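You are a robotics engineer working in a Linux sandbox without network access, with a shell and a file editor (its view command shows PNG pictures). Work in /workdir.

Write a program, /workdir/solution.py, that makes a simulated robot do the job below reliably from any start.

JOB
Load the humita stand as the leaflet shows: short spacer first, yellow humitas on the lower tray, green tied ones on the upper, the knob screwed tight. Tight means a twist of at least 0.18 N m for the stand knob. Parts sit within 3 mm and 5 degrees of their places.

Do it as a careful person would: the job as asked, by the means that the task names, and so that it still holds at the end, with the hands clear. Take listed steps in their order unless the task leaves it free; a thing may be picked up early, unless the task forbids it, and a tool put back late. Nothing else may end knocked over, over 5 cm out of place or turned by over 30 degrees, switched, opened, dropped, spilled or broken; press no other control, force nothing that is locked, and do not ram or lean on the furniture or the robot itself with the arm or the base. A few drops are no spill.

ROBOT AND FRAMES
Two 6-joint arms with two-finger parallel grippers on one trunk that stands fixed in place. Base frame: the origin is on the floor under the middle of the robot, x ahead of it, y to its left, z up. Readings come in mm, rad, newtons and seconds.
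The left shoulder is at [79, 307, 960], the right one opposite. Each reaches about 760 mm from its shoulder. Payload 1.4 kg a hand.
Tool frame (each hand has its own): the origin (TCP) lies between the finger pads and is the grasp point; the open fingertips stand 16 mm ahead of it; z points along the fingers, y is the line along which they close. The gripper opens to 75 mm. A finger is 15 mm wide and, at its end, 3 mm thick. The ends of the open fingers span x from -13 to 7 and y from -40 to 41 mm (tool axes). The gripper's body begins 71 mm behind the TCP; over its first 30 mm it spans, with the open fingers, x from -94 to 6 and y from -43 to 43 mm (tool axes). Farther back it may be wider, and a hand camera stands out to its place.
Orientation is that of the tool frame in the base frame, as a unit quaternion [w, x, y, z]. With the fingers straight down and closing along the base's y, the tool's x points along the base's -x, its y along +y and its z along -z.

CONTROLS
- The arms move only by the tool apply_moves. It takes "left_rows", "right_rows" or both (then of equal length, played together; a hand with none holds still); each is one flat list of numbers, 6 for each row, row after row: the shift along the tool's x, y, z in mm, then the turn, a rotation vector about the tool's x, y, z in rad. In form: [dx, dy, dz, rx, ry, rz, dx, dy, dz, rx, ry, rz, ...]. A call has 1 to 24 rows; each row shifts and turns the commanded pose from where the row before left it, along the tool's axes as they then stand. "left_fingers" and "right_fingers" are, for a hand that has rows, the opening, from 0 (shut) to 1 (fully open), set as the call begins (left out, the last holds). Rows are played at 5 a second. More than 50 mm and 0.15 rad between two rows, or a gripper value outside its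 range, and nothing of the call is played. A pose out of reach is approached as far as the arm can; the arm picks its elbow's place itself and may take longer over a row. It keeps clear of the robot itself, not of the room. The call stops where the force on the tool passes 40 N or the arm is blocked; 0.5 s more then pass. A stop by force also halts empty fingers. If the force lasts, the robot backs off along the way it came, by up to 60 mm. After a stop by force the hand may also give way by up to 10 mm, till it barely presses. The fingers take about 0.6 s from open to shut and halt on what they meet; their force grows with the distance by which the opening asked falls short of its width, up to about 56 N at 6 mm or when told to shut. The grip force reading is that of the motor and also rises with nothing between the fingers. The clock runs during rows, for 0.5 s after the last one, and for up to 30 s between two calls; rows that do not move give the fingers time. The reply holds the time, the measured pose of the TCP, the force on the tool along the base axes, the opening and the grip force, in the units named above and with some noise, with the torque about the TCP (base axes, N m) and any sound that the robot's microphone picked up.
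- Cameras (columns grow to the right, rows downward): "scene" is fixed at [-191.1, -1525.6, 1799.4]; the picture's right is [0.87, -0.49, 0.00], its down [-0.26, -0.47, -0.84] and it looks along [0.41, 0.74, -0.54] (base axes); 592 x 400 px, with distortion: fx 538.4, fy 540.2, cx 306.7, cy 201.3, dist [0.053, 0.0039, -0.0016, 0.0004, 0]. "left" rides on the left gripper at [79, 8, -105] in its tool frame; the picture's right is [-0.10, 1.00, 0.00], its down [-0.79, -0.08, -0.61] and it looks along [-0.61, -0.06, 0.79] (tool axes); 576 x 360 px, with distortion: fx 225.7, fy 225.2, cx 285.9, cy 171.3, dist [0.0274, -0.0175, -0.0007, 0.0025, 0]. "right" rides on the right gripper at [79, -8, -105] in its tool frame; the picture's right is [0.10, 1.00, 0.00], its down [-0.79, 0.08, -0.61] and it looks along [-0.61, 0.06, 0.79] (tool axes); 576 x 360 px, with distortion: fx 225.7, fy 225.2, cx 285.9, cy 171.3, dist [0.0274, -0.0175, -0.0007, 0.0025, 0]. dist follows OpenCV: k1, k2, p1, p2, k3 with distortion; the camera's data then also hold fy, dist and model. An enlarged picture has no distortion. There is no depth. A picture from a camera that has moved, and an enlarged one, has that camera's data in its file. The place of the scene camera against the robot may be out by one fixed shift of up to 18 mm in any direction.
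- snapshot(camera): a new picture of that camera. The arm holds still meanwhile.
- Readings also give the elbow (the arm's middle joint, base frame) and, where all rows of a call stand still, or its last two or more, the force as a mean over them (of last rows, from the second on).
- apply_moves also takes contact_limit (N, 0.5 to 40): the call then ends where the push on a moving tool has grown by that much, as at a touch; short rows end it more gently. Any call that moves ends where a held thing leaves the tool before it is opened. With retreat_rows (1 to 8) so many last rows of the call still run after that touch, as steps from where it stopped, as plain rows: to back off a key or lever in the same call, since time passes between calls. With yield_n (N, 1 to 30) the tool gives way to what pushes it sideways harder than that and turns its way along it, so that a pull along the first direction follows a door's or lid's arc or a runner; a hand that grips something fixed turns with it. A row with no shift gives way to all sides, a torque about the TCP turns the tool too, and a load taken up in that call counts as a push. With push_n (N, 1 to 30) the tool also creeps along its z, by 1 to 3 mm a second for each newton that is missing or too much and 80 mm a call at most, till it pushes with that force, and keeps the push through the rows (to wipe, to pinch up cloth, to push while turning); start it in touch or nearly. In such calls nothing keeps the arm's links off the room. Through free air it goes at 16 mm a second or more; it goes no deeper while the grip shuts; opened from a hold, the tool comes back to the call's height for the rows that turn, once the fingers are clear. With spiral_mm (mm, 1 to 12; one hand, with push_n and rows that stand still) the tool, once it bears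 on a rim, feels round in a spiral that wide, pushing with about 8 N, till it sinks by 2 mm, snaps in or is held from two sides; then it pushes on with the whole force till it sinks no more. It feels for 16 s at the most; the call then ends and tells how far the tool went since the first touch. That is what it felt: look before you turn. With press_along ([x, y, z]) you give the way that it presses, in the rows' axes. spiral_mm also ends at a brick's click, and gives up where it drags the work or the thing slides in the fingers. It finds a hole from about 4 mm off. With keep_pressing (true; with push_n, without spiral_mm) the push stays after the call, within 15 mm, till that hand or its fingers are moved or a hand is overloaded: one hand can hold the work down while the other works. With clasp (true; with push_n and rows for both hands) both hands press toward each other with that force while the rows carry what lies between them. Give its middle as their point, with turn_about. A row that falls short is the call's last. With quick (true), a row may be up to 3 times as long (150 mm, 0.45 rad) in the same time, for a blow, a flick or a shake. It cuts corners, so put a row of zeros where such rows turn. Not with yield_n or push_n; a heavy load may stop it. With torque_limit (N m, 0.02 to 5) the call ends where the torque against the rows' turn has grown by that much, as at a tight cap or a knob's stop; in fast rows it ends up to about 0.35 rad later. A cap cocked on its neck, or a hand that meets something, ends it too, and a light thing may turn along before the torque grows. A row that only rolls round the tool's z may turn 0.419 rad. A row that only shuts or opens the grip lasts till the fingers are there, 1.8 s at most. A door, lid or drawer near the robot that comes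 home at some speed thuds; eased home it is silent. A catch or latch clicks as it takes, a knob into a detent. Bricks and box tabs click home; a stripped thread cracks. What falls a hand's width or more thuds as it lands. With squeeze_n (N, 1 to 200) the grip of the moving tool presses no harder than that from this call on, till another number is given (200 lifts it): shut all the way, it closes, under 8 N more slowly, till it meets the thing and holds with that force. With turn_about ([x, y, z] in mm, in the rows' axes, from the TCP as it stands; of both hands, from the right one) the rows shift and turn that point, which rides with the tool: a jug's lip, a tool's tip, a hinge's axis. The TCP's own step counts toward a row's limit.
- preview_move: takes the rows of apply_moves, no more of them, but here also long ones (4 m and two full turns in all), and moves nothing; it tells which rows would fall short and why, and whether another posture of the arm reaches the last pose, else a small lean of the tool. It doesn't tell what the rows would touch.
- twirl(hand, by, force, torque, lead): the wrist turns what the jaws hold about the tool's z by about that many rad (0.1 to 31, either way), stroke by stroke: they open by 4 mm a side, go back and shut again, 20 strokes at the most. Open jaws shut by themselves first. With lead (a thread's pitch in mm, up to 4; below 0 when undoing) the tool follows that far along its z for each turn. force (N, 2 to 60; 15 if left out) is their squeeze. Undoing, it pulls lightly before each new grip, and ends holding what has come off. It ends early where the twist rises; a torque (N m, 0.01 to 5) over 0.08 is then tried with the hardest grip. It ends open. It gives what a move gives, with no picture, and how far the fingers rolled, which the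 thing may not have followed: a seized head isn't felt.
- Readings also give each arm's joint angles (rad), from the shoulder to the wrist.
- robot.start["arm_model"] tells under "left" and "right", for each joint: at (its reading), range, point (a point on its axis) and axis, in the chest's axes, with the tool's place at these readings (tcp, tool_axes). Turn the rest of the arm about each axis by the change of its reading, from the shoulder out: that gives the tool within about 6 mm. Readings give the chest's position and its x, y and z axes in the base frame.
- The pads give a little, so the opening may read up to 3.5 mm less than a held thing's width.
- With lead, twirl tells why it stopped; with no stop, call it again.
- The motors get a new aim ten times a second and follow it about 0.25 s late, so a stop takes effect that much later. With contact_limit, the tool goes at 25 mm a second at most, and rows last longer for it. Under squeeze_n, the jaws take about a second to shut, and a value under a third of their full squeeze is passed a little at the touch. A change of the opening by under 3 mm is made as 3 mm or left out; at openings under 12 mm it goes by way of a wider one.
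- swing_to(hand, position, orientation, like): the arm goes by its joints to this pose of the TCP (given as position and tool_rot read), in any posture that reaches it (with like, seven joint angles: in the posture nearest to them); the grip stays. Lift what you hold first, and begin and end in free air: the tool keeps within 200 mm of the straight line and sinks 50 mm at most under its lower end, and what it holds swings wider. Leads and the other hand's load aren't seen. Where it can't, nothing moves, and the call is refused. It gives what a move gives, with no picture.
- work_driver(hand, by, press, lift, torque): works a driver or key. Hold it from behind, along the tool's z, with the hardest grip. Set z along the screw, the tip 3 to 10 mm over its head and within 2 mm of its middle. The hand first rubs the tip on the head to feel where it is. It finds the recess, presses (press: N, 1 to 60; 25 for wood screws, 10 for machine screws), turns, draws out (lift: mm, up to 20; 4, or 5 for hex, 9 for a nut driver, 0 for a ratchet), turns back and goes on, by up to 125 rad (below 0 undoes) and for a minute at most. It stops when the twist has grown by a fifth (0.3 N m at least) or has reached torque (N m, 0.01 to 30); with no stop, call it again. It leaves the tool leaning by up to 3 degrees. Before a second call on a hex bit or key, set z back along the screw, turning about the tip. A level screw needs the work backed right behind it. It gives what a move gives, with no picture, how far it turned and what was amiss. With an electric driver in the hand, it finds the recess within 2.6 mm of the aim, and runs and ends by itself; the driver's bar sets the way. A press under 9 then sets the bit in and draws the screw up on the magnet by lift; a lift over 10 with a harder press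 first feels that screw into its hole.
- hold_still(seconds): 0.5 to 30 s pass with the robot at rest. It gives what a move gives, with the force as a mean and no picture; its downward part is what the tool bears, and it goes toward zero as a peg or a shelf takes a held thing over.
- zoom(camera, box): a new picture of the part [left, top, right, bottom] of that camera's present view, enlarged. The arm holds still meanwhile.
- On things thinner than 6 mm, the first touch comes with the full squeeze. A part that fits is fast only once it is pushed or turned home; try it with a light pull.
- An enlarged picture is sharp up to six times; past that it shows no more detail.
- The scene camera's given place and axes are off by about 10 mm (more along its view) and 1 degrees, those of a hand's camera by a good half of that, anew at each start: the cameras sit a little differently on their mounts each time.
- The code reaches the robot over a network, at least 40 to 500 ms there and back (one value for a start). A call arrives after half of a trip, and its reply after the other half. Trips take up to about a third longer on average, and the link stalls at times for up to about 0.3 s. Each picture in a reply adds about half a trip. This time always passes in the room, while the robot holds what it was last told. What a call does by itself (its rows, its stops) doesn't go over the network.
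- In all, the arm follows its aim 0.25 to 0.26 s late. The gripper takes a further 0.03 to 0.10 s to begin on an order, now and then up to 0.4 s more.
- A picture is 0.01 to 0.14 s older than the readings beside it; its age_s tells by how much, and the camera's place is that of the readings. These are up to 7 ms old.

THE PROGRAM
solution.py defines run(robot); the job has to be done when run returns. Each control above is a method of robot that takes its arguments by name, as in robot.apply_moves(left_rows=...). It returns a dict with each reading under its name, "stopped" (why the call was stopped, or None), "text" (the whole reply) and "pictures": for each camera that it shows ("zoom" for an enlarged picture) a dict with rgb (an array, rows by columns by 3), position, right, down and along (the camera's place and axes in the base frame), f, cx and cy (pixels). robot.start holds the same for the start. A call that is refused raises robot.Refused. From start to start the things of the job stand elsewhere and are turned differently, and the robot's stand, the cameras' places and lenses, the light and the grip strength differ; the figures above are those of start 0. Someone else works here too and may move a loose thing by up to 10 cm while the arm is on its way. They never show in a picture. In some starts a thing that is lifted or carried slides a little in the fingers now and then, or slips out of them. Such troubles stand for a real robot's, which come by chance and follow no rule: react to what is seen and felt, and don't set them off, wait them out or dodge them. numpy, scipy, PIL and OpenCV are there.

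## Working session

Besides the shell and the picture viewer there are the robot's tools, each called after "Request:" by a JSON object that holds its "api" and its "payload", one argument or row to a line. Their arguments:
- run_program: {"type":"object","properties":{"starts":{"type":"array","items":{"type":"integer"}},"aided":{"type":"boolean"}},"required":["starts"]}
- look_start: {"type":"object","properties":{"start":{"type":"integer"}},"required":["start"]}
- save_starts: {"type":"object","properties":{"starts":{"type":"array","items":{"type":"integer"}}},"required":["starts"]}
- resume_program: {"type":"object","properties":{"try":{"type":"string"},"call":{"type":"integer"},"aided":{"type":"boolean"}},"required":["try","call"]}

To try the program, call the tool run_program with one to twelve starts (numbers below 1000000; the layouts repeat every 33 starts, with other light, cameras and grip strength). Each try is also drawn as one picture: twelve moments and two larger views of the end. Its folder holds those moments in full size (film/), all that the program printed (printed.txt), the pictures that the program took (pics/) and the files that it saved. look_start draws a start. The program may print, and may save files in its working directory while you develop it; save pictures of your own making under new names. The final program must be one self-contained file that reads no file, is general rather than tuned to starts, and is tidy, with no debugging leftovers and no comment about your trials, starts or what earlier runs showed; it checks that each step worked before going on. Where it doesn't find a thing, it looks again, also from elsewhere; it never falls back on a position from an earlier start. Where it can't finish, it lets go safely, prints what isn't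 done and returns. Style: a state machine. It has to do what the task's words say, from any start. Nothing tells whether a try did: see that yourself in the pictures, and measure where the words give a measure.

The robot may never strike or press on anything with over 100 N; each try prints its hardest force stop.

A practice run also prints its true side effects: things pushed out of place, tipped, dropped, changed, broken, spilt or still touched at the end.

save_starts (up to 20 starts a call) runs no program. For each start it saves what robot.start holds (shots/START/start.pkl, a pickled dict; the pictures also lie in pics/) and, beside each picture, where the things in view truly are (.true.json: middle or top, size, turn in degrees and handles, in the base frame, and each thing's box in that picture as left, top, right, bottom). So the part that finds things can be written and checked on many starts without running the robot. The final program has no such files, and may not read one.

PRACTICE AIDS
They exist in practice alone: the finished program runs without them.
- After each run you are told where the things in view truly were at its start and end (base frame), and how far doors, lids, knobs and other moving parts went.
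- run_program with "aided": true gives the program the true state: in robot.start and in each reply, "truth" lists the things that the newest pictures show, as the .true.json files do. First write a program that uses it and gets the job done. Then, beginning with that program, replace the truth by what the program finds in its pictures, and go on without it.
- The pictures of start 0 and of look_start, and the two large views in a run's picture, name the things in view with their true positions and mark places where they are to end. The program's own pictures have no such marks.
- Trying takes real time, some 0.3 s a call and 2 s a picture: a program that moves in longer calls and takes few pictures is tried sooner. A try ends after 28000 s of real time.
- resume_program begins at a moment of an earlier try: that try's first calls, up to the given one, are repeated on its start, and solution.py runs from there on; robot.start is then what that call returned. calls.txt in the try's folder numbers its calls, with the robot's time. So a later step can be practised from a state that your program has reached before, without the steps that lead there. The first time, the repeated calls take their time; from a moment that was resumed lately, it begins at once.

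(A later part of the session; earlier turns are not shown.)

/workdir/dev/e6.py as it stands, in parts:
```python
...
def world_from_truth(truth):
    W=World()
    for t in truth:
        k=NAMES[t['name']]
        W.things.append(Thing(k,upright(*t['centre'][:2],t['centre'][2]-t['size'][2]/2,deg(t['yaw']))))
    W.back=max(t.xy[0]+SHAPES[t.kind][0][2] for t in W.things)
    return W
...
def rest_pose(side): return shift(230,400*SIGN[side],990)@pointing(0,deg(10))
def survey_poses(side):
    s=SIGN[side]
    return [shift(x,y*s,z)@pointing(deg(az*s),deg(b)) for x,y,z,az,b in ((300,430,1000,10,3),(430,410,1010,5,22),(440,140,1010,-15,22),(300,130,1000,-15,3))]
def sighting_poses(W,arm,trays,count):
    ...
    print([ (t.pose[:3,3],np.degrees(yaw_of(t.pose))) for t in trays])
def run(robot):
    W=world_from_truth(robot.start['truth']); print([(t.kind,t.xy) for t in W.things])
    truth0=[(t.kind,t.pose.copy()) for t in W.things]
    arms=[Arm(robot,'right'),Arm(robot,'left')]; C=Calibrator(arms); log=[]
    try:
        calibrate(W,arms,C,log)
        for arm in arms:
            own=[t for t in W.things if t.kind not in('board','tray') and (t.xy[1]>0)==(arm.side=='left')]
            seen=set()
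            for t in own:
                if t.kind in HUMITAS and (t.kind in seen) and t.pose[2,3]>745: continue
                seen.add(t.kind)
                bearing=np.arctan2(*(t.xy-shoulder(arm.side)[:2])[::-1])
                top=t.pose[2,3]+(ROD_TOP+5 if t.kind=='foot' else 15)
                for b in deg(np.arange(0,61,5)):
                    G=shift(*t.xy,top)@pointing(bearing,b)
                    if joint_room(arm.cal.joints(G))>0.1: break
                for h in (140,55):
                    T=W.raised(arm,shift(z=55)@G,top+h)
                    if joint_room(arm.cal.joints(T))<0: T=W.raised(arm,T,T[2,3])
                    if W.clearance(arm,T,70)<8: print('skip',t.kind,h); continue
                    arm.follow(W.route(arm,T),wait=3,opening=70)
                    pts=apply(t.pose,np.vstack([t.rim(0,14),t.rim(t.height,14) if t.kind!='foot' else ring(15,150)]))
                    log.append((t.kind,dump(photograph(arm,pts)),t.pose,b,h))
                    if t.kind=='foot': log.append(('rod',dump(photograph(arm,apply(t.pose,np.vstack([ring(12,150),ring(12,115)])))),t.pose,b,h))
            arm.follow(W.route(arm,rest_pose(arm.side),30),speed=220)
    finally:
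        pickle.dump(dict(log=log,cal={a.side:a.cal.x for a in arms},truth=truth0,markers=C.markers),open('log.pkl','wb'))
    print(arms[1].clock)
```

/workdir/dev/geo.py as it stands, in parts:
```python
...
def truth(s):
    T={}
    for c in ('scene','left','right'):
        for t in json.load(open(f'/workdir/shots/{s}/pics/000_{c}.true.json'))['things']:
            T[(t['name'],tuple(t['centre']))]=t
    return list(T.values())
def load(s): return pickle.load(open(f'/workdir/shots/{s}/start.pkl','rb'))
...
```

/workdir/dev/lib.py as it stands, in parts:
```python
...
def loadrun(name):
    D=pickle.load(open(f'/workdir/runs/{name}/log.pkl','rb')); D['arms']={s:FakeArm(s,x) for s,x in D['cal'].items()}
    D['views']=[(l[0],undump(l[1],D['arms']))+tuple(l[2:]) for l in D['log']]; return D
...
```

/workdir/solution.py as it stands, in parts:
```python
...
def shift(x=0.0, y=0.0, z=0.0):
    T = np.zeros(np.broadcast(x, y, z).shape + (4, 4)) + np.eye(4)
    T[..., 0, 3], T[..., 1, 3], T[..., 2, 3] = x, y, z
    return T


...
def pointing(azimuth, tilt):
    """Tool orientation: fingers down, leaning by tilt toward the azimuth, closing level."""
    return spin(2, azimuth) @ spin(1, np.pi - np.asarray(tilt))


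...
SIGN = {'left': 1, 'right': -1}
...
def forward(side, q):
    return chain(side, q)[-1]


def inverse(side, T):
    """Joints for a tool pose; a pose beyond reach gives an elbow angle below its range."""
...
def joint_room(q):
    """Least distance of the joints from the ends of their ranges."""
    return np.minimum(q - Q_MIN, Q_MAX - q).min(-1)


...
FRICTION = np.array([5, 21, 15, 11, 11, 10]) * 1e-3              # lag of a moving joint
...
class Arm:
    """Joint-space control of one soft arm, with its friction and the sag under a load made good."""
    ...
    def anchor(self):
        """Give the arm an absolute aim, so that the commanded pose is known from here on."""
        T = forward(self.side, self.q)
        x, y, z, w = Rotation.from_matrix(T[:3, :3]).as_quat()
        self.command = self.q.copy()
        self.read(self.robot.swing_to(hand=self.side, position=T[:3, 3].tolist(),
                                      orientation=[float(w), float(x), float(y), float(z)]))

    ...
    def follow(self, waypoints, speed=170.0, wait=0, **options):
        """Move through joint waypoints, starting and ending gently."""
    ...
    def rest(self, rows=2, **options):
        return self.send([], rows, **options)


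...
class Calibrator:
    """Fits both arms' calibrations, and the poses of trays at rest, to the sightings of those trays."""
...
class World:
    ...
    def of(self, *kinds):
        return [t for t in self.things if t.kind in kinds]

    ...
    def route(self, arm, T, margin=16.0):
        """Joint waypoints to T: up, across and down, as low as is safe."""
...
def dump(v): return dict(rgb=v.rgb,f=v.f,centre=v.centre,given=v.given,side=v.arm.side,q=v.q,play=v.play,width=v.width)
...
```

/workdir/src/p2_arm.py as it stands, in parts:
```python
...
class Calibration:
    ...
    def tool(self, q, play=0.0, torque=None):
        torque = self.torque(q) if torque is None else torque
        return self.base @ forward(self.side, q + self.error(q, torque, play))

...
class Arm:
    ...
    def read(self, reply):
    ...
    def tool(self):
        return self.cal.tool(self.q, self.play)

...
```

View /workdir/dev/s.png

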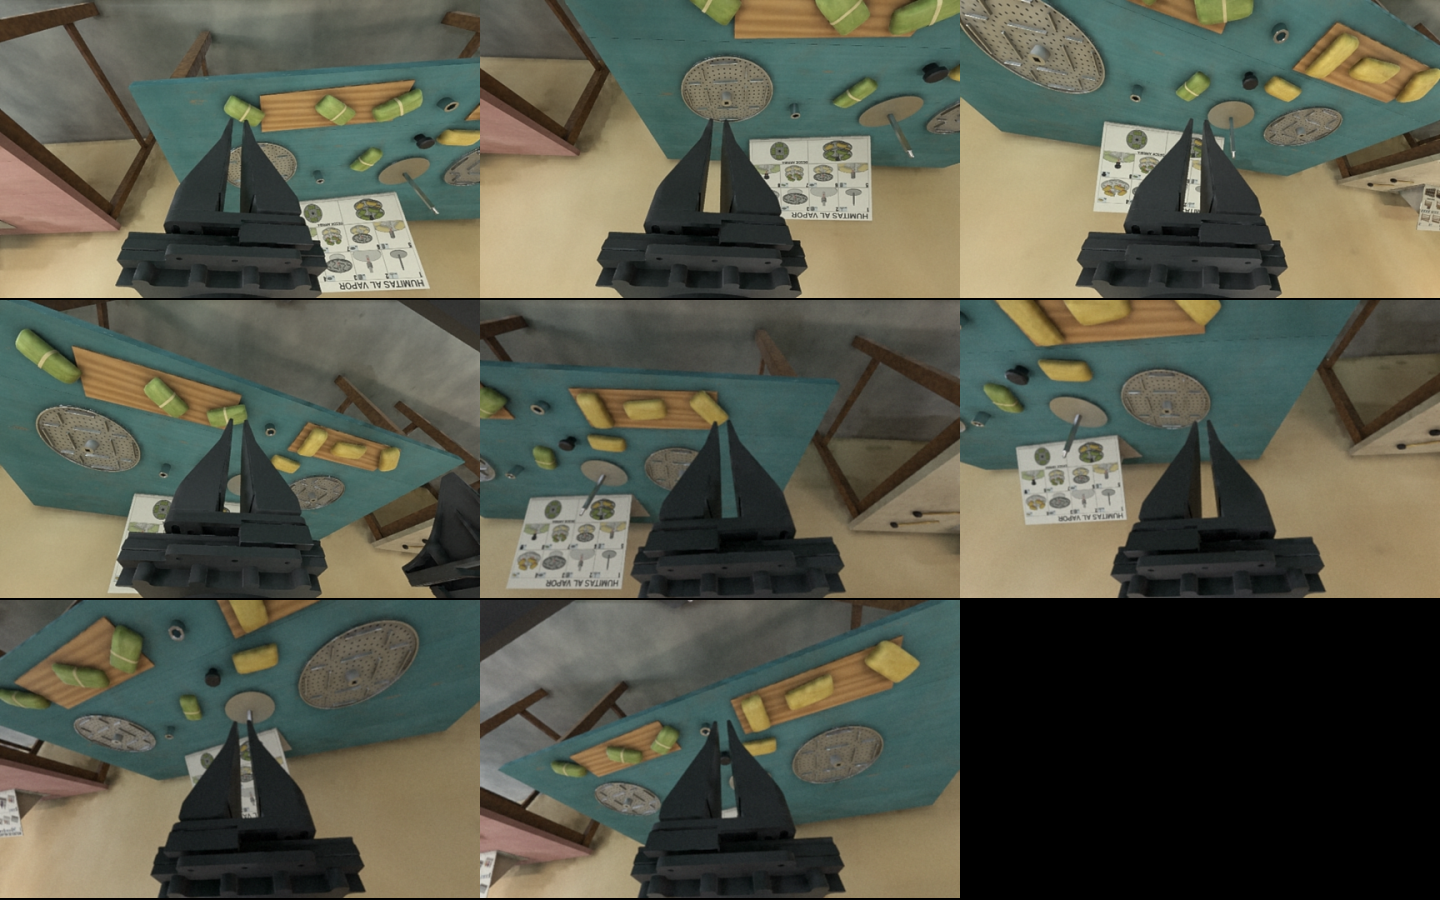

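View /workdir/dev/m0.png

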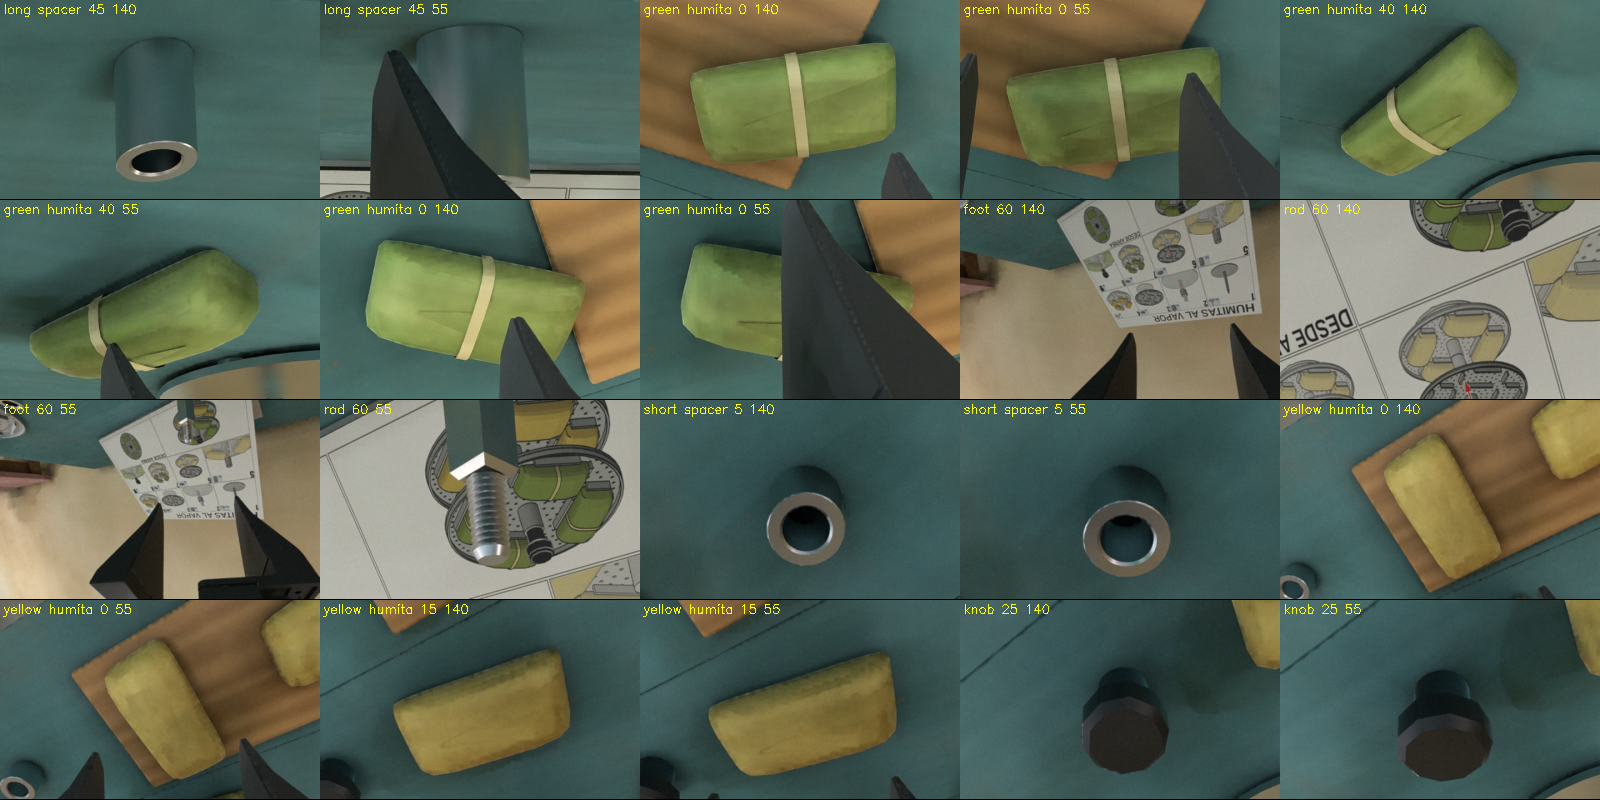

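```bash
cd /workdir; cat > dev/a11.py <<'E'
exec(open('/workdir/dev/lib.py').read())
for n in ('010_start7','010_start53'):
  D=loadrun(n)
  for v in D['views']:
    if v[0] not in('survey','notray','rod'): print(v[0],v[1].arm.side,v[4],v[1].tool[:3,3]-v[2][:3,3],v[1].q,v[1].eye[2].round())
  for a in D['arms'].values(): print(a.cal.part['offset'],a.cal.part['base_shift'],a.cal.part['sag'])
E
python3 dev/a11.py; sed -n 50,60p runs/010_start7/calls.txt | cut -c1-220
```

```text
long spacer right 140 [-57.82 -69.01 118.36] [0.04 0.89 1.16 0.41 0.05 0.08] 886.0
long spacer right 55 [-45.9  -67.35  31.33] [0.05 1.08 1.14 0.24 0.05 0.08] 800.0
green humita right 140 [-16.8  -33.42 130.18] [ 0.41  0.88  0.99  1.37 -0.03  0.09] 984.0
green humita right 55 [-16.87 -26.87  51.6 ] [ 0.42  0.96  1.17  1.1  -0.03  0.11] 905.0
green humita right 140 [-25.67 -60.12 114.75] [0.27 0.93 1.04 0.58 0.04 0.1 ] 894.0
green humita right 55 [-17.02 -58.28  42.12] [0.28 1.05 1.13 0.35 0.04 0.11] 818.0
green humita right 140 [-62.36 -22.33 132.14] [-0.45  0.62  1.43  1.18  0.03  0.06] 984.0
green humita right 55 [-72.47 -18.3   44.23] [-0.45  0.73  1.64  0.88  0.03  0.06] 897.0
foot left 140 [-36.79  16.29 288.05] [-0.35  0.92  0.61  0.6  -0.03 -0.04] 1015.0
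foot left 55 [ -2.13   4.17 205.32] [-0.35  1.11  0.57  0.44 -0.03 -0.04] 932.0
short spacer left 140 [-14.28  13.43 147.58] [-0.62  1.    0.69  1.4  -0.02 -0.03] 986.0
short spacer left 55 [ 2.08  1.44 73.29] [-0.62  1.11  0.76  1.2  -0.02 -0.03] 910.0
yellow humita left 140 [ -2.06   0.5  149.65] [-0.37  0.87  0.91  1.41 -0.03 -0.03] 1001.0
yellow humita left 55 [-0.04  0.34 71.73] [-0.38  0.91  1.16  1.1  -0.03 -0.04] 921.0
yellow humita left 140 [-22.22   6.16 156.18] [-0.34  0.98  0.69  1.23 -0.03 -0.03] 976.0
yellow humita left 55 [-1.34  0.18 73.57] [-0.34  1.14  0.72  1.03 -0.03 -0.04] 893.0
knob left 140 [-16.6   12.91 149.85] [-0.5   1.    0.7   1.03 -0.02 -0.04] 952.0
knob left 55 [ 0.62  3.17 73.36] [-0.5   1.13  0.77  0.83 -0.03 -0.04] 874.0
[-0.    0.01 -0.   -0.05 -0.03 -0.01] [-4.25 -4.01  7.41] [ 0.   -0.    0.    0.01  0.01 -0.  ]
[ 0.    0.    0.01 -0.03  0.04  0.03] [4.25 4.01 6.85] [-0.    0.    0.    0.01  0.01 -0.  ]
long spacer right 140 [-15.82 -15.33 139.38] [ 0.37  1.04  0.76  0.72 -0.04  0.  ] 914.0
long spacer right 55 [-6.73 -9.22 55.92] [ 0.37  1.16  0.87  0.48 -0.04  0.01] 829.0
green humita right 140 [-27.08 -29.46 140.34] [ 0.54  1.02  0.68  1.35 -0.04 -0.  ] 972.0
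green humita right 55 [ -6.89 -11.54  65.65] [ 0.55  1.15  0.72  1.14 -0.04 -0.01] 895.0
green humita right 140 [  3.65 -10.74 140.54] [-0.24  0.45  1.67  1.11  0.02 -0.01] 987.0
green humita right 55 [ -1.12 -11.28  60.16] [-0.25  0.57  1.84  0.82  0.02 -0.03] 907.0
foot left 140 [-42.04  18.35 290.78] [-0.37  0.8   0.69  0.78 -0.    0.01] 1037.0
foot left 55 [ -2.04   3.05 204.66] [-0.37  0.98  0.71  0.57 -0.    0.01] 950.0
short spacer left 140 [-15.41  10.81 148.4 ] [-0.45  0.95  0.76  1.25  0.    0.02] 976.0
short spacer left 55 [ 0.03  0.45 75.1 ] [-0.45  1.08  0.83  1.06  0.    0.01] 902.0
yellow humita left 140 [  1.48  -0.85 152.99] [-0.47  0.49  1.52  1.13  0.    0.02] 1001.0
yellow humita left 55 [-2.49  1.23 71.43] [-0.47  0.58  1.73  0.82  0.    0.01] 919.0
yellow humita left 140 [  0.93  -3.27 154.72] [ 0.39  0.34  1.74  1.06 -0.02  0.01] 1001.0
yellow humita left 55 [-0.18 -2.44 69.48] [ 0.39  0.48  1.92  0.75 -0.02  0.01] 916.0
knob left 140 [  1.25   0.4  156.24] [-0.65  0.7   1.19  1.24  0.    0.02] 998.0
knob left 55 [-0.17  1.57 72.11] [-0.66  0.78  1.4   0.95  0.    0.01] 914.0
[-0.    0.01 -0.01 -0.02 -0.03 -0.01] [-5.57 -3.06  3.92] [ 0.    0.    0.    0.    0.01 -0.  ]
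[ 0.    0.02 -0.    0.01  0.01 -0.02] [5.57 3.06 4.7 ] [-0.    0.   -0.    0.01  0.    0.  ]
50 87.0 s apply_moves
51 87.0 s zoom
52 91.5 s apply_moves
53 91.5 s zoom
54 94.8 s apply_moves
55 94.8 s zoom
56 98.5 s apply_moves
57 98.6 s zoom
58 101.4 s apply_moves
59 101.5 s zoom
60 106.3 s apply_moves
```

```bash
cd /workdir; python3 - <<'E'
s=open('dev/e6.py').read()
s=s[:s.index('def run(robot):')]
open('dev/e6base.py','w').write(s)
open('dev/e7.py','w').write('''
def run(robot):
    W=world_from_truth(robot.start['truth'])
    arms=[Arm(robot,'right'),Arm(robot,'left')]; C=Calibrator(arms); log=[]
    orig=robot.apply_moves; last={}
    class Spy:
        start=robot.start
        def __getattr__(s,k): return getattr(robot,k)
        def apply_moves(s,**kw):
            r=orig(**kw); last['r']=r; return r
    send=Arm.send
    def spy(self,*a,**k):
        r=send(self,*a,**k); t=last['r']['text']
        print(self.side,round(self.clock,1),'q',self.q,'lag',(self.lag*1e3).round().astype(int),r,t[:t.find('clock')][:200] if np.abs(self.lag).max()>0.04 else ''); return r
    Arm.send=spy
    for a in arms: a.robot=Spy()
    R,L=arms
    R.anchor()
    for T in survey_poses('right')+[T for T,_ in sighting_poses(W,R,W.of('tray'),12)]+[rest_pose('right')]:
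        R.follow(W.route(R,T,30),speed=220,wait=1,opening=8)
    L.anchor(); R.rest(); 
    L.follow(W.route(L,survey_poses('left')[1],30),speed=220,wait=1); R.rest()
    R.follow(W.route(R,survey_poses('right')[1],30),speed=220,wait=1)
''')
E
cat src/p[1-4]* dev/e6base.py dev/e7.py > solution.py
```

```text
(no output)
```

Request:
{"api": "run_program", "payload": {
  "starts": [7],
  "aided": true
}}

```text
start 7: the program ran to its end; ended at 57 s after 23 calls; force stops 0; side effects: none; picture: runs/011_start7/film.png
truly, at the start (base frame, mm): steamer stand foot middle [713.0, 62.0, 813.0], turned 109.0 degrees; short spacer middle [456.0, 20.0, 751.0], turned 116.0 degrees; steamer tray middle [693.0, 318.0, 755.0], turned -94.0 degrees; cheese humita middle [459.0, 147.0, 758.0], turned 5.0 degrees; cheese humita middle [446.0, 261.0, 758.0], turned 98.0 degrees; cheese humita middle [565.0, 127.0, 752.0], turned -96.0 degrees; cheese humita middle [438.0, 406.0, 758.0], turned -137.0 degrees; long spacer middle [705.0, -212.0, 758.0], turned 42.0 degrees; steamer tray middle [667.0, -403.0, 755.0], turned -84.0 degrees; sweet humita middle [451.0, -95.0, 758.0], turned -58.0 degrees; sweet humita middle [453.0, -228.0, 758.0], turned 56.0 degrees; sweet humita middle [642.0, -84.0, 752.0], turned 158.0 degrees; sweet humita middle [443.0, -435.0, 756.0], turned -124.0 degrees; stand knob middle [564.0, 29.0, 756.0], turned -94.0 degrees; cheese humita board middle [455.0, 264.0, 743.0], turned -88.0 degrees; sweet humita board middle [454.0, -237.0, 743.0], turned -88.0 degrees
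truly, at the end (base frame, mm): steamer stand foot middle [713.0, 62.0, 813.0], turned 109.0 degrees; short spacer middle [456.0, 20.0, 751.0], turned 116.0 degrees; steamer tray middle [693.0, 318.0, 755.0], turned -94.0 degrees; cheese humita middle [459.0, 147.0, 758.0], turned 5.0 degrees; cheese humita middle [446.0, 261.0, 758.0], turned 98.0 degrees; cheese humita middle [565.0, 127.0, 752.0], turned -96.0 degrees; cheese humita middle [438.0, 406.0, 758.0], turned -137.0 degrees; long spacer middle [705.0, -212.0, 758.0], turned 42.0 degrees; steamer tray middle [667.0, -403.0, 755.0], turned -84.0 degrees; sweet humita middle [451.0, -95.0, 758.0], turned -58.0 degrees; sweet humita middle [453.0, -228.0, 758.0], turned 56.0 degrees; sweet humita middle [642.0, -84.0, 752.0], turned 158.0 degrees; sweet humita middle [441.0, -435.0, 756.0], turned -125.0 degrees; stand knob middle [564.0, 29.0, 756.0], turned -94.0 degrees; cheese humita board middle [455.0, 264.0, 743.0], turned -88.0 degrees; sweet humita board middle [454.0, -237.0, 743.0], turned -88.0 degrees
cands 286 [  5 281]
right 2.4 q [-0.46  0.13  1.61  1.36 -0.01 -0.29] lag [  7  11 -12  10 -12  13] None 
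right 4.4 q [-0.3   0.26  1.42  1.1  -0.07 -0.19] lag [  3  18 -23 -17 -18   4] None 
right 7.0 q [0.41 0.37 1.26 1.13 0.05 0.14] lag [ 2 13 -6  4 16  4] None 
right 9.0 q [0.58 0.21 1.51 1.38 0.02 0.31] lag [  2 -25  21   9 -12  11] None 
right 12.0 q [-0.26  0.41  1.37  0.89  0.   -0.  ] lag [ -2  18 -15 -20 -13  -6] None 
right 14.2 q [-0.53  1.06  0.8   1.1   0.    0.  ] lag [ -2  15  -1   3 -10   6] None 
right 17.9 q [-0.42  0.79  1.1   1.29 -0.16  1.4 ] lag [  4 -27  13  10 -19  17] None 
right 20.3 q [0.22 0.3  1.45 1.38 0.17 1.52] lag [  8 -23  22   6  17  12] None 
right 22.7 q [0.08 1.07 0.79 1.32 0.48 1.66] lag [ -5  26 -23  -8  18  13] None 
right 27.5 q [0.8  0.7  1.07 0.78 0.43 0.59] lag [  84  -71   49  -83  -15 -141] None 
right 30.7 q [-0.08  0.18  2.22  0.05  0.05  0.09] lag [  74   59 -175   20  -61 -102] None 
right 33.1 q [-0.65 -0.39  2.35  0.46  0.05  0.03] lag [ 118  145 -180  -47  -59  -35] None 
right 35.5 q [ 0.18 -0.38  2.31  0.73  0.53  0.73] lag [  13   65  -93 -121  -35 -175] None 
right 39.3 q [-0.99 -0.22  2.17  1.04 -0.71 -1.25] lag [ 179  159 -204  -22  -58    4] None 
right 42.9 q [-0.62  0.16  1.74  1.31 -0.17 -1.49] lag [ 142  155 -291   79    1  -48] None 
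right 45.9 q [-0.48  0.87  1.33  1.06 -0.48 -1.62] lag [ 141  229 -554  268  -19  -50] None 
right 49.3 q [-0.6  -0.43  2.15  1.33 -0.06 -0.43] lag [ 101  135 -126  -56  -11  -56] None 
right 51.0 q [-0.6  -0.43  2.15  1.33 -0.06 -0.42] lag [ 103  137 -129  -57  -11  -58] None 
left 53.6 q [0.3  0.26 1.41 1.11 0.07 0.19] lag [ 10  16 -14 -24  17  15] None 
right 54.6 q [-0.6  -0.43  2.15  1.33 -0.06 -0.42] lag [ 103  137 -130  -58  -11  -58] None 
right 57.4 q [-0.42  0.13  1.68  1.05 -0.07 -0.15] lag [ 123  151 -278   37  -22  -45] None
```

```bash
cd /workdir; cat runs/011_start7/calls.txt | sed -n 8,14p; python3 - <<'E'
exec(open('/workdir/solution.py').read())
import sys; sys.path.insert(0,'dev')
from geo import truth,load
class R: pass
r=R(); r.start=load(7); W=world_from_truth(truth(7)); a=Arm(r,'right')
Ts=survey_poses('right')+[T for T,_ in sighting_poses(W,a,W.of('tray'),12)]
for i,T in enumerate(Ts):
    p=W.route(a,T,30); a.q=p[-1]
    print(i,p.min(0),p.max(0))
    if i==9: print(p[::2]); print(forward('right',p[::2])[:,:3,3])
E
grep -rl "fall short\|fell short" runs/*/printed.txt
```

```text
8 17.9 s apply_moves
9 20.3 s apply_moves
10 22.7 s apply_moves
11 27.5 s apply_moves
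12 30.7 s apply_moves
13 33.1 s apply_moves
14 35.5 s apply_moves
cands 286 [  5 281]
0 [-0.54  0.1   1.61  1.26 -0.01 -0.53] [-0.46  0.12  1.79  1.36  0.01 -0.29]
1 [-0.46  0.12  1.41  1.09 -0.08 -0.29] [-0.3   0.26  1.61  1.36 -0.01 -0.2 ]
2 [-0.3   0.26  1.27  1.09 -0.08 -0.2 ] [0.41 0.37 1.41 1.12 0.05 0.13]
3 [0.41 0.2  1.27 1.12 0.02 0.13] [0.58 0.37 1.52 1.37 0.05 0.32]
4 [-0.26  0.2   1.37  0.88  0.    0.  ] [0.58 0.41 1.52 1.37 0.02 0.32]
5 [-0.52  0.41  0.82  0.88 -0.   -0.  ] [-0.26  1.06  1.37  1.09 -0.   -0.  ]
6 [-0.52  0.78  0.82  1.09 -0.17 -0.  ] [-0.42  1.06  1.1   1.29 -0.    1.41]
7 [-0.42  0.3   1.1   1.29 -0.17  1.41] [0.22 0.78 1.46 1.38 0.17 1.53]
8 [0.08 0.3  0.78 1.32 0.17 1.53] [0.22 1.08 1.46 1.38 0.49 1.66]
9 [0.08 0.64 0.78 0.7  0.42 0.46] [0.88 1.08 1.11 1.32 0.49 1.66]
[[0.08 1.08 0.78 1.32 0.49 1.66]
 [0.08 1.08 0.78 1.32 0.49 1.66]
 [0.08 1.08 0.78 1.32 0.49 1.66]
 [0.15 1.04 0.81 1.27 0.48 1.56]
 [0.22 1.   0.84 1.21 0.48 1.45]
 [0.29 0.97 0.87 1.16 0.47 1.35]
 [0.36 0.93 0.9  1.11 0.46 1.24]
 [0.43 0.89 0.93 1.05 0.46 1.14]
 [0.49 0.85 0.95 1.   0.45 1.03]
 [0.56 0.81 0.98 0.95 0.45 0.93]
 [0.63 0.78 1.01 0.89 0.44 0.83]
 [0.7  0.74 1.04 0.84 0.43 0.72]
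 [0.77 0.7  1.07 0.78 0.43 0.62]
 [0.84 0.66 1.09 0.73 0.42 0.51]
 [0.88 0.64 1.11 0.7  0.42 0.46]
 [0.88 0.64 1.11 0.7  0.42 0.46]
 [0.88 0.64 1.11 0.7  0.42 0.46]]
[[ 560.   -300.    830.  ]
 [ 560.   -300.    830.  ]
 [ 560.   -300.    830.  ]
 [ 564.49 -263.35  840.85]
 [ 566.04 -226.57  852.12]
 [ 564.71 -189.9   863.8 ]
 [ 560.56 -153.57  875.89]
 [ 553.67 -117.79  888.37]
 [ 544.14  -82.77  901.26]
 [ 532.05  -48.67  914.57]
 [ 517.52  -15.67  928.3 ]
 [ 500.65   16.08  942.48]
 [ 481.54   46.4   957.12]
 [ 460.3    75.16  972.25]
 [ 448.91   88.91  980.  ]
 [ 448.91   88.91  980.  ]
 [ 448.91   88.91  980.  ]]
10 [ 0.    0.25  1.11  0.07 -0.    0.  ] [0.88 0.64 2.03 0.7  0.42 0.46]
11 [-0.52 -0.22  2.03  0.07 -0.   -0.  ] [ 0.    0.25  2.18  0.4  -0.    0.  ]
12 [-0.52 -0.33  2.18  0.4   0.    0.  ] [ 0.19 -0.22  2.23  0.6   0.48  0.55]
13 [-0.81 -0.33  1.98  0.6  -0.76 -1.24] [ 0.19 -0.08  2.23  1.01  0.48  0.55]
14 [-0.81 -0.08  1.46  1.01 -0.76 -1.53] [-0.48  0.3   1.98  1.38 -0.17 -1.24]
15 [-0.48  0.3   0.78  1.32 -0.49 -1.66] [-0.34  1.08  1.46  1.38 -0.17 -1.53]
```

```bash
cd /workdir; cat > dev/e7.py <<'E'

def run(robot):
    W=world_from_truth(robot.start['truth'])
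    arms=[Arm(robot,'right'),Arm(robot,'left')]
    orig=robot.apply_moves; last={}
    class Spy:
        start=robot.start
        def __getattr__(s,k): return getattr(robot,k)
        def apply_moves(s,**kw):
            r=orig(**kw); last['r']=r; return r
    send=Arm.send
    def spy(self,*a,**k):
        r=send(self,*a,**k); t=last['r']['text']
        print(self.side,round(self.clock,1),'q',self.q,'lag',(self.lag*1e3).round().astype(int),r,[l for l in t.split('\n') if not l.startswith(('left_','right_','chest','clock'))])
        return r
    Arm.send=spy
    for a in arms: a.robot=Spy()
    R,L=arms
    print(L.tool[:3,3])
    R.anchor()
    R.follow([np.array([0.08,0.64,1.11,0.7,0.42,0.46])],wait=1)
    R.follow([np.array([0.88,0.64,1.11,0.7,0.42,0.46])],wait=1)
    print(last['r'].keys())
    R.anchor(); print(R.clock)
    R.follow([np.array([0.08,0.64,1.11,0.7,0.42,0.46])],wait=1)
    L.anchor()
    L.follow([np.array([0.9,-0.2,1.9,1.2,0,0])],wait=1); print(L.tool[:3,3])
    R.follow([np.array([0.88,0.64,1.11,0.7,0.42,0.46])],wait=1)
    R.follow([np.array([1.2,0.8,1.0,0.7,0.42,0.46])],wait=1)
    R.anchor()
    R.follow([np.array([0.0,0.64,1.11,1.3,0,0])],wait=1)
    for k in (1.45,1.5,1.53,1.56,1.4):
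        R.follow([np.array([0.0,0.5,1.11,k,0,0])],wait=1)
    R.anchor()
    for k in (0.7,0.6,0.55,0.5,0.45,0.4,0.35,0.7):
        R.follow([np.array([-0.2,1.25-k/2,k,0.8,0,0])],speed=60,wait=1)
    R.anchor()
    for k in (1.95,2.02,2.05,1.9):
        R.follow([np.array([0.0,0.5,1.11,1.2,0,k])],wait=1)
E
cat src/p[1-4]* dev/e6base.py dev/e7.py > solution.py
```

```text
(no output)
```

Request:
{"api": "run_program", "payload": {
  "starts": [7],
  "aided": true
}}

```text
start 7: the program crashed; ended at 8 s after 4 calls; force stops 0; side effects: none; picture: runs/012_start7/film.png
truly, at the start (base frame, mm): steamer stand foot middle [713.0, 62.0, 813.0], turned 109.0 degrees; short spacer middle [456.0, 20.0, 751.0], turned 116.0 degrees; steamer tray middle [693.0, 318.0, 755.0], turned -94.0 degrees; cheese humita middle [459.0, 147.0, 758.0], turned 5.0 degrees; cheese humita middle [446.0, 261.0, 758.0], turned 98.0 degrees; cheese humita middle [565.0, 127.0, 752.0], turned -96.0 degrees; cheese humita middle [438.0, 406.0, 758.0], turned -137.0 degrees; long spacer middle [705.0, -212.0, 758.0], turned 42.0 degrees; steamer tray middle [667.0, -403.0, 755.0], turned -84.0 degrees; sweet humita middle [451.0, -95.0, 758.0], turned -58.0 degrees; sweet humita middle [453.0, -228.0, 758.0], turned 56.0 degrees; sweet humita middle [642.0, -84.0, 752.0], turned 158.0 degrees; sweet humita middle [443.0, -435.0, 756.0], turned -124.0 degrees; stand knob middle [564.0, 29.0, 756.0], turned -94.0 degrees; cheese humita board middle [455.0, 264.0, 743.0], turned -88.0 degrees; sweet humita board middle [454.0, -237.0, 743.0], turned -88.0 degrees
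truly, at the end (base frame, mm): steamer stand foot middle [713.0, 62.0, 813.0], turned 109.0 degrees; short spacer middle [456.0, 20.0, 751.0], turned 116.0 degrees; steamer tray middle [693.0, 318.0, 755.0], turned -94.0 degrees; cheese humita middle [459.0, 147.0, 758.0], turned 5.0 degrees; cheese humita middle [446.0, 261.0, 758.0], turned 98.0 degrees; cheese humita middle [565.0, 127.0, 752.0], turned -96.0 degrees; cheese humita middle [438.0, 406.0, 758.0], turned -137.0 degrees; long spacer middle [705.0, -212.0, 758.0], turned 42.0 degrees; steamer tray middle [667.0, -403.0, 755.0], turned -84.0 degrees; sweet humita middle [451.0, -95.0, 758.0], turned -58.0 degrees; sweet humita middle [453.0, -228.0, 758.0], turned 56.0 degrees; sweet humita middle [642.0, -84.0, 752.0], turned 158.0 degrees; sweet humita middle [443.0, -435.0, 756.0], turned -124.0 degrees; stand knob middle [564.0, 29.0, 756.0], turned -94.0 degrees; cheese humita board middle [455.0, 264.0, 743.0], turned -88.0 degrees; sweet humita board middle [454.0, -237.0, 743.0], turned -88.0 degrees
[291.56 165.11 995.9 ]
right 4.5 q [0.08 0.64 1.11 0.71 0.42 0.46] lag [  3  18 -10 -23  12   5] None ["right joints allow a turn about the tool's z of: [1.571, -2.618]"]
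right 7.7 q [0.8  0.63 1.13 0.7  0.41 0.46] lag [86 26 -7 -7 16 -3] None ['right hand out of reach, approached as far as the arm can: row 13 (row 13: the arm would meet the other arm; short by 19.0 mm and 0.035 rad)', "right joints allow a turn about the tool's z of: [1.571, 0.0]"]
dict_keys(['stopped', 'text', 'clock', 'left_position', 'left_tool_rot', 'left_contact_force', 'left_moment', 'left_gripper_width', 'left_finger_force', 'left_joint angles', 'left_elbow', 'right_position', 'right_tool_rot', 'right_contact_force', 'right_moment', 'right_gripper_width', 'right_finger_force', 'right_joint angles', 'right_elbow', 'right hand out of reach, approached as far as the arm can', "right joints allow a turn about the tool's z of", 'chest position', 'chest axes', 'truth', 'pictures'])
Traceback (most recent call last):
  File "solution.py", line 782, in run
    R.anchor(); print(R.clock)
    ~~~~~~~~^^
  File "solution.py", line 251, in anchor
    self.read(self.robot.swing_to(hand=self.side, position=T[:3, 3].tolist(),
              ~~~~~~~~~~~~~~~~~~~^^^^^^^^^^^^^^^^^^^^^^^^^^^^^^^^^^^^^^^^^^^^
Refused: it found no way there; nothing moved
```

```bash
cd /workdir; python3 - <<'E'
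s=open('dev/e7.py').read()
a=s.index("    print(L.tool[:3,3])\n    R.anchor()"); b=s.index("    R.follow([np.array([0.0,0.64,1.11,1.3,0,0])]")
s=s[:a]+'''    L.anchor(); R.anchor()
    L.follow([np.array([0.75,-0.2,1.9,1.2,0,0])],wait=1); print(L.tool[:3,3])
    R.follow([np.array([0.88,0.64,1.11,0.7,0.42,0.46])],wait=1)
    R.follow([np.array([1.1,0.8,1.0,0.7,0.42,0.46])],wait=1); print(R.tool[:3,3])
    R.follow([np.array([0.3,0.64,1.11,0.7,0.42,0.46])],wait=1)
    R.anchor()
'''+s[b:]
s=s.replace("startswith(('left_','right_','chest','clock'))","startswith(('left_','right_','chest','clock','right joints','left joints'))")
s=s.replace("[0.0,0.64,1.11,1.3,0,0]","[-0.5,0.5,1.11,1.3,0,0]").replace("[0.0,0.5,1.11,k,0,0]","[-0.5,0.5,1.11,k,0,0]").replace("[-0.2,1.25-k/2,k,0.8,0,0]","[-0.5,1.35-k/2,k,0.6,0,0]").replace("[0.0,0.5,1.11,1.2,0,k]","[-0.5,0.5,1.11,1.2,0,k]")
s=s.replace("for k in (0.7,0.6,0.55,0.5,0.45,0.4,0.35,0.7):","for k in (0.7,0.6,0.55,0.5,0.45,0.4,0.35,0.3,0.7):")
open('dev/e7.py','w').write(s)
E
cat src/p[1-4]* dev/e6base.py dev/e7.py > solution.py
```

```text
(no output)
```

Request:
{"api": "run_program", "payload": {
  "starts": [7],
  "aided": true
}}

```text
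start 7: the program ran to its end; ended at 56 s after 30 calls; force stops 0; side effects: none; picture: runs/013_start7/film.png
truly, at the start (base frame, mm): steamer stand foot middle [713.0, 62.0, 813.0], turned 109.0 degrees; short spacer middle [456.0, 20.0, 751.0], turned 116.0 degrees; steamer tray middle [693.0, 318.0, 755.0], turned -94.0 degrees; cheese humita middle [459.0, 147.0, 758.0], turned 5.0 degrees; cheese humita middle [446.0, 261.0, 758.0], turned 98.0 degrees; cheese humita middle [565.0, 127.0, 752.0], turned -96.0 degrees; cheese humita middle [438.0, 406.0, 758.0], turned -137.0 degrees; long spacer middle [705.0, -212.0, 758.0], turned 42.0 degrees; steamer tray middle [667.0, -403.0, 755.0], turned -84.0 degrees; sweet humita middle [451.0, -95.0, 758.0], turned -58.0 degrees; sweet humita middle [453.0, -228.0, 758.0], turned 56.0 degrees; sweet humita middle [642.0, -84.0, 752.0], turned 158.0 degrees; sweet humita middle [443.0, -435.0, 756.0], turned -124.0 degrees; stand knob middle [564.0, 29.0, 756.0], turned -94.0 degrees; cheese humita board middle [455.0, 264.0, 743.0], turned -88.0 degrees; sweet humita board middle [454.0, -237.0, 743.0], turned -88.0 degrees
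truly, at the end (base frame, mm): steamer stand foot middle [713.0, 62.0, 813.0], turned 109.0 degrees; short spacer middle [456.0, 20.0, 751.0], turned 116.0 degrees; steamer tray middle [693.0, 318.0, 755.0], turned -94.0 degrees; cheese humita middle [459.0, 147.0, 758.0], turned 5.0 degrees; cheese humita middle [446.0, 261.0, 758.0], turned 98.0 degrees; cheese humita middle [565.0, 127.0, 752.0], turned -96.0 degrees; cheese humita middle [438.0, 406.0, 758.0], turned -137.0 degrees; long spacer middle [705.0, -212.0, 758.0], turned 42.0 degrees; steamer tray middle [667.0, -403.0, 755.0], turned -84.0 degrees; sweet humita middle [451.0, -95.0, 758.0], turned -58.0 degrees; sweet humita middle [453.0, -228.0, 758.0], turned 56.0 degrees; sweet humita middle [642.0, -84.0, 752.0], turned 158.0 degrees; sweet humita middle [443.0, -435.0, 756.0], turned -124.0 degrees; stand knob middle [564.0, 29.0, 756.0], turned -94.0 degrees; sweet humita board middle [454.0, -237.0, 743.0], turned -88.0 degrees; cheese humita board middle [455.0, 264.0, 743.0], turned -88.0 degrees
left 4.7 q [ 0.75 -0.2   1.9   1.21 -0.   -0.  ] lag [  7 -15  14 -15  13  13] None []
[ 229.92  457.5  1003.57]
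right 9.9 q [0.88 0.64 1.12 0.71 0.41 0.46] lag [  4  21 -20 -18  19  12] None []
right 11.9 q [1.1  0.8  0.99 0.71 0.42 0.46] lag [  3  17  -7 -16  12   6] None []
[362.9  184.53 936.78]
right 15.9 q [0.3  0.66 1.1  0.7  0.43 0.47] lag [ -3 -34  19  -4  -6   1] None []
right 20.2 q [-0.5   0.51  1.13  1.3   0.01  0.  ] lag [ -4 -28  -4  10 -14 -11] None []
right 21.8 q [-0.5   0.5   1.11  1.45  0.   -0.  ] lag [ -3 -19 -12  10 -10  -5] None []
right 22.8 q [-0.5   0.5   1.11  1.5  -0.    0.  ] lag [ -3 -19 -13  13  -8   7] None []
right 23.7 q [-0.5   0.5   1.11  1.52  0.    0.  ] lag [ -4 -15 -13  22   7  -9] None []
right 24.5 q [-0.5   0.5   1.11  1.52  0.    0.  ] lag [ -4  20 -13  51 -11  -9] None ['right hand out of reach, approached as far as the arm can: row 1 (row 1: joint 4 at its end (1 is at the shoulder); short by 11.0 mm and 0.07 rad)']
right 25.7 q [-0.5   0.5   1.11  1.37  0.   -0.  ] lag [ -4  22 -13  18 -12  -6] None []
right 32.9 q [-0.5   1.    0.69  0.62  0.    0.  ] lag [  2  18  -8 -30  -8   7] None []
right 34.5 q [-0.5   1.05  0.59  0.62 -0.    0.  ] lag [  5  17  -6 -29  -8   7] None []
right 35.4 q [-0.5   1.06  0.58  0.6  -0.    0.  ] lag [  4  33 -39 -10  -8   7] None []
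right 37.0 q [-0.5   1.1   0.49  0.62  0.   -0.  ] lag [  4  20  -2 -29  -8   7] None []
right 38.2 q [-0.5   1.11  0.45  0.61 -0.   -0.  ] lag [  4  29 -13 -22  -6   7] None []
right 39.8 q [-0.5   1.16  0.37  0.62  0.   -0.  ] lag [  4  10  15 -29   7   7] None []
right 40.9 q [-0.5   1.14  0.41  0.58 -0.   -0.  ] lag [  4  52 -70  15  -8   7] None []
right 42.7 q [-0.5   1.19  0.31  0.6   0.   -0.  ] lag [  4  24 -20  14   7   7] None []
right 45.5 q [-0.5   1.    0.72  0.58 -0.    0.  ] lag [  3 -23  -8  29  -7   4] None []
right 53.0 q [-0.5   0.51  1.11  1.19 -0.    1.94] lag [ -2 -25  15  15   0  19] None []
right 54.0 q [-0.5   0.51  1.11  1.2   0.    2.01] lag [ -3 -26  16   7   9  17] None []
right 55.0 q [-0.5   0.51  1.11  1.2   0.    2.04] lag [ -4 -25  14 -12   9  14] None []
right 56.2 q [-0.5   0.51  1.11  1.2   0.    1.91] lag [ -3 -23   9 -11   9 -16] None []
```

```bash
cd /workdir; cat > dev/e8.py <<'E'

def run(robot):
    rng=np.random.default_rng(int(robot.start['left_position'][1]*10))
    arms=[Arm(robot,'right'),Arm(robot,'left')]; log=[]
    for a in arms:
        a.anchor(); a.follow([np.array([0.75*SIGN[a.side],-0.2,1.9,1.2,0,0])])
    for A in arms:
        s=SIGN[A.side]
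        for n in range(9):
            while 1:
                r=rng.uniform(300,600); be=rng.uniform(0,0.7)*s
                T=shift(60+r*np.cos(be),300*s+r*np.sin(be),rng.uniform(850,900))@pointing(be+rng.uniform(-1.3,1.3),rng.uniform(0,.85))
                if joint_room(inverse(A.side,T))>.15: break
            q=inverse(A.side,T); A.follow([q],wait=0,speed=250)
            way=rng.choice([-1,1],6)
            for w in (way,-way):
                for k,st in enumerate((2.6*FRICTION+0.02,0.008,0.008)):
                    q0=A.q.copy(); c0=A.command.copy()
                    A.send([A.command+w*st*0.5,A.command+w*st] if k==0 else [A.command+w*st],wait=1)
                    log.append((A.side,n,k,w,q0,c0,A.q.copy(),A.command.copy()))
        A.follow([np.array([0.75*SIGN[A.side],-0.2,1.9,1.2,0,0])],speed=250)
    pickle.dump(log,open('log.pkl','wb'))
E
cat src/p[1-4]* dev/e6base.py dev/e8.py > solution.py
```

```text
(no output)
```

Request:
{"api": "run_program", "payload": {
  "starts": [13,46,24],
  "aided": true
}}

```text
start 13: the program ran to its end; ended at 182 s after 133 calls; force stops 0; side effects: none; picture: runs/014_start13/film.png
truly, at the start (base frame, mm): steamer stand foot middle [727.0, -225.0, 813.0], turned -97.0 degrees; short spacer middle [693.0, -96.0, 751.0], turned 33.0 degrees; steamer tray middle [734.0, 109.0, 755.0], turned 101.0 degrees; cheese humita middle [479.0, -41.0, 756.0], turned 83.0 degrees; cheese humita middle [502.0, 111.0, 758.0], turned -10.0 degrees; cheese humita middle [511.0, 189.0, 758.0], turned -4.0 degrees; cheese humita middle [520.0, 306.0, 758.0], turned 177.0 degrees; long spacer middle [789.0, -114.0, 758.0], turned 31.0 degrees; steamer tray middle [720.0, -498.0, 755.0],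 turned -95.0 degrees; sweet humita middle [516.0, -293.0, 758.0], turned 1.0 degrees; sweet humita middle [514.0, -371.0, 758.0], turned -6.0 degrees; sweet humita middle [511.0, -449.0, 758.0], turned 0.0 degrees; sweet humita middle [517.0, -557.0, 758.0], turned -166.0 degrees; stand knob middle [576.0, -177.0, 756.0], turned -97.0 degrees; sweet humita board middle [513.0, -410.0, 743.0], turned -92.0 degrees; cheese humita board middle [507.0, 150.0, 743.0], turned -96.0 degrees
truly, at the end (base frame, mm): steamer stand foot middle [727.0, -225.0, 813.0], turned -97.0 degrees; short spacer middle [693.0, -96.0, 751.0], turned 33.0 degrees; steamer tray middle [734.0, 109.0, 755.0], turned 101.0 degrees; cheese humita middle [479.0, -41.0, 756.0], turned 83.0 degrees; cheese humita middle [502.0, 111.0, 758.0], turned -10.0 degrees; cheese humita middle [511.0, 189.0, 758.0], turned -4.0 degrees; cheese humita middle [520.0, 306.0, 758.0], turned 177.0 degrees; long spacer middle [789.0, -114.0, 758.0], turned 31.0 degrees; steamer tray middle [720.0, -498.0, 755.0], turned -95.0 degrees; sweet humita middle [516.0, -293.0, 758.0], turned 1.0 degrees; sweet humita middle [514.0, -371.0, 758.0], turned -6.0 degrees; sweet humita middle [511.0, -449.0, 758.0], turned 0.0 degrees; sweet humita middle [517.0, -557.0, 758.0], turned -166.0 degrees; stand knob middle [576.0, -177.0, 756.0], turned -97.0 degrees; sweet humita board middle [513.0, -410.0, 743.0], turned -92.0 degrees

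start 46: the program ran to its end; ended at 229 s after 132 calls; force stops 0; side effects: none; picture: runs/014_start46/film.png
truly, at the start (base frame, mm): steamer stand foot middle [727.0, -225.0, 813.0], turned -97.0 degrees; short spacer middle [693.0, -96.0, 751.0], turned 33.0 degrees; steamer tray middle [734.0, 109.0, 755.0], turned 101.0 degrees; cheese humita middle [479.0, -41.0, 756.0], turned 83.0 degrees; cheese humita middle [502.0, 111.0, 758.0], turned -10.0 degrees; cheese humita middle [511.0, 189.0, 758.0], turned -4.0 degrees; cheese humita middle [520.0, 306.0, 758.0], turned 177.0 degrees; long spacer middle [789.0, -114.0, 758.0], turned 31.0 degrees; steamer tray middle [720.0, -498.0, 755.0], turned -95.0 degrees; sweet humita middle [516.0, -293.0, 758.0], turned 1.0 degrees; sweet humita middle [514.0, -371.0, 758.0], turned -6.0 degrees; sweet humita middle [511.0, -449.0, 758.0], turned 0.0 degrees; sweet humita middle [517.0, -557.0, 758.0], turned -166.0 degrees; stand knob middle [576.0, -177.0, 756.0], turned -97.0 degrees; cheese humita board middle [507.0, 150.0, 743.0], turned -96.0 degrees; sweet humita board middle [513.0, -410.0, 743.0], turned -92.0 degrees
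truly, at the end (base frame, mm): steamer stand foot middle [727.0, -225.0, 813.0], turned -97.0 degrees; short spacer middle [693.0, -96.0, 751.0], turned 33.0 degrees; steamer tray middle [734.0, 109.0, 755.0], turned 101.0 degrees; cheese humita middle [479.0, -41.0, 756.0], turned 83.0 degrees; cheese humita middle [502.0, 111.0, 758.0], turned -10.0 degrees; cheese humita middle [511.0, 189.0, 758.0], turned -4.0 degrees; cheese humita middle [520.0, 306.0, 758.0], turned 177.0 degrees; long spacer middle [789.0, -114.0, 758.0], turned 31.0 degrees; steamer tray middle [720.0, -498.0, 755.0], turned -95.0 degrees; sweet humita middle [516.0, -293.0, 758.0], turned 1.0 degrees; sweet humita middle [514.0, -371.0, 758.0], turned -6.0 degrees; sweet humita middle [511.0, -449.0, 758.0], turned 0.0 degrees; sweet humita middle [517.0, -557.0, 758.0], turned -166.0 degrees; stand knob middle [576.0, -177.0, 756.0], turned -97.0 degrees; sweet humita board middle [513.0, -410.0, 743.0], turned -92.0 degrees

start 24: the program ran to its end; ended at 214 s after 133 calls; force stops 0; side effects: none; picture: runs/014_start24/film.png
truly, at the start (base frame, mm): steamer stand foot middle [723.0, -137.0, 813.0], turned 140.0 degrees; short spacer middle [560.0, -107.0, 751.0], turned -45.0 degrees; steamer tray middle [731.0, 227.0, 755.0], turned -86.0 degrees; cheese humita middle [499.0, 19.0, 758.0], turned -3.0 degrees; cheese humita middle [506.0, 97.0, 758.0], turned -10.0 degrees; cheese humita middle [525.0, 369.0, 752.0], turned 167.0 degrees; cheese humita middle [466.0, 199.0, 758.0], turned -133.0 degrees; long spacer middle [700.0, 26.0, 758.0], turned -71.0 degrees; steamer tray middle [719.0, -380.0, 755.0], turned -87.0 degrees; sweet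 humita middle [492.0, -151.0, 756.0], turned 89.0 degrees; sweet humita middle [493.0, -310.0, 758.0], turned 16.0 degrees; sweet humita middle [512.0, -384.0, 758.0], turned 2.0 degrees; sweet humita middle [522.0, -495.0, 758.0], turned -13.0 degrees; stand knob middle [629.0, 32.0, 756.0], turned -103.0 degrees; sweet humita board middle [512.0, -345.0, 743.0], turned -90.0 degrees; cheese humita board middle [510.0, 136.0, 743.0], turned -96.0 degrees
truly, at the end (base frame, mm): steamer stand foot middle [723.0, -137.0, 813.0], turned 140.0 degrees; short spacer middle [560.0, -107.0, 751.0], turned -45.0 degrees; steamer tray middle [731.0, 227.0, 755.0], turned -86.0 degrees; cheese humita middle [499.0, 19.0, 758.0], turned -3.0 degrees; cheese humita middle [506.0, 97.0, 758.0], turned -10.0 degrees; cheese humita middle [525.0, 369.0, 752.0], turned 167.0 degrees; cheese humita middle [466.0, 199.0, 758.0], turned -133.0 degrees; long spacer middle [700.0, 26.0, 758.0], turned -71.0 degrees; steamer tray middle [719.0, -380.0, 755.0], turned -87.0 degrees; sweet humita middle [492.0, -151.0, 756.0], turned 89.0 degrees; sweet humita middle [493.0, -310.0, 758.0], turned 16.0 degrees; sweet humita middle [512.0, -384.0, 758.0], turned 2.0 degrees; sweet humita middle [522.0, -495.0, 758.0], turned -13.0 degrees; stand knob middle [629.0, 32.0, 756.0], turned -103.0 degrees; sweet humita board middle [512.0, -345.0, 743.0], turned -90.0 degrees
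```

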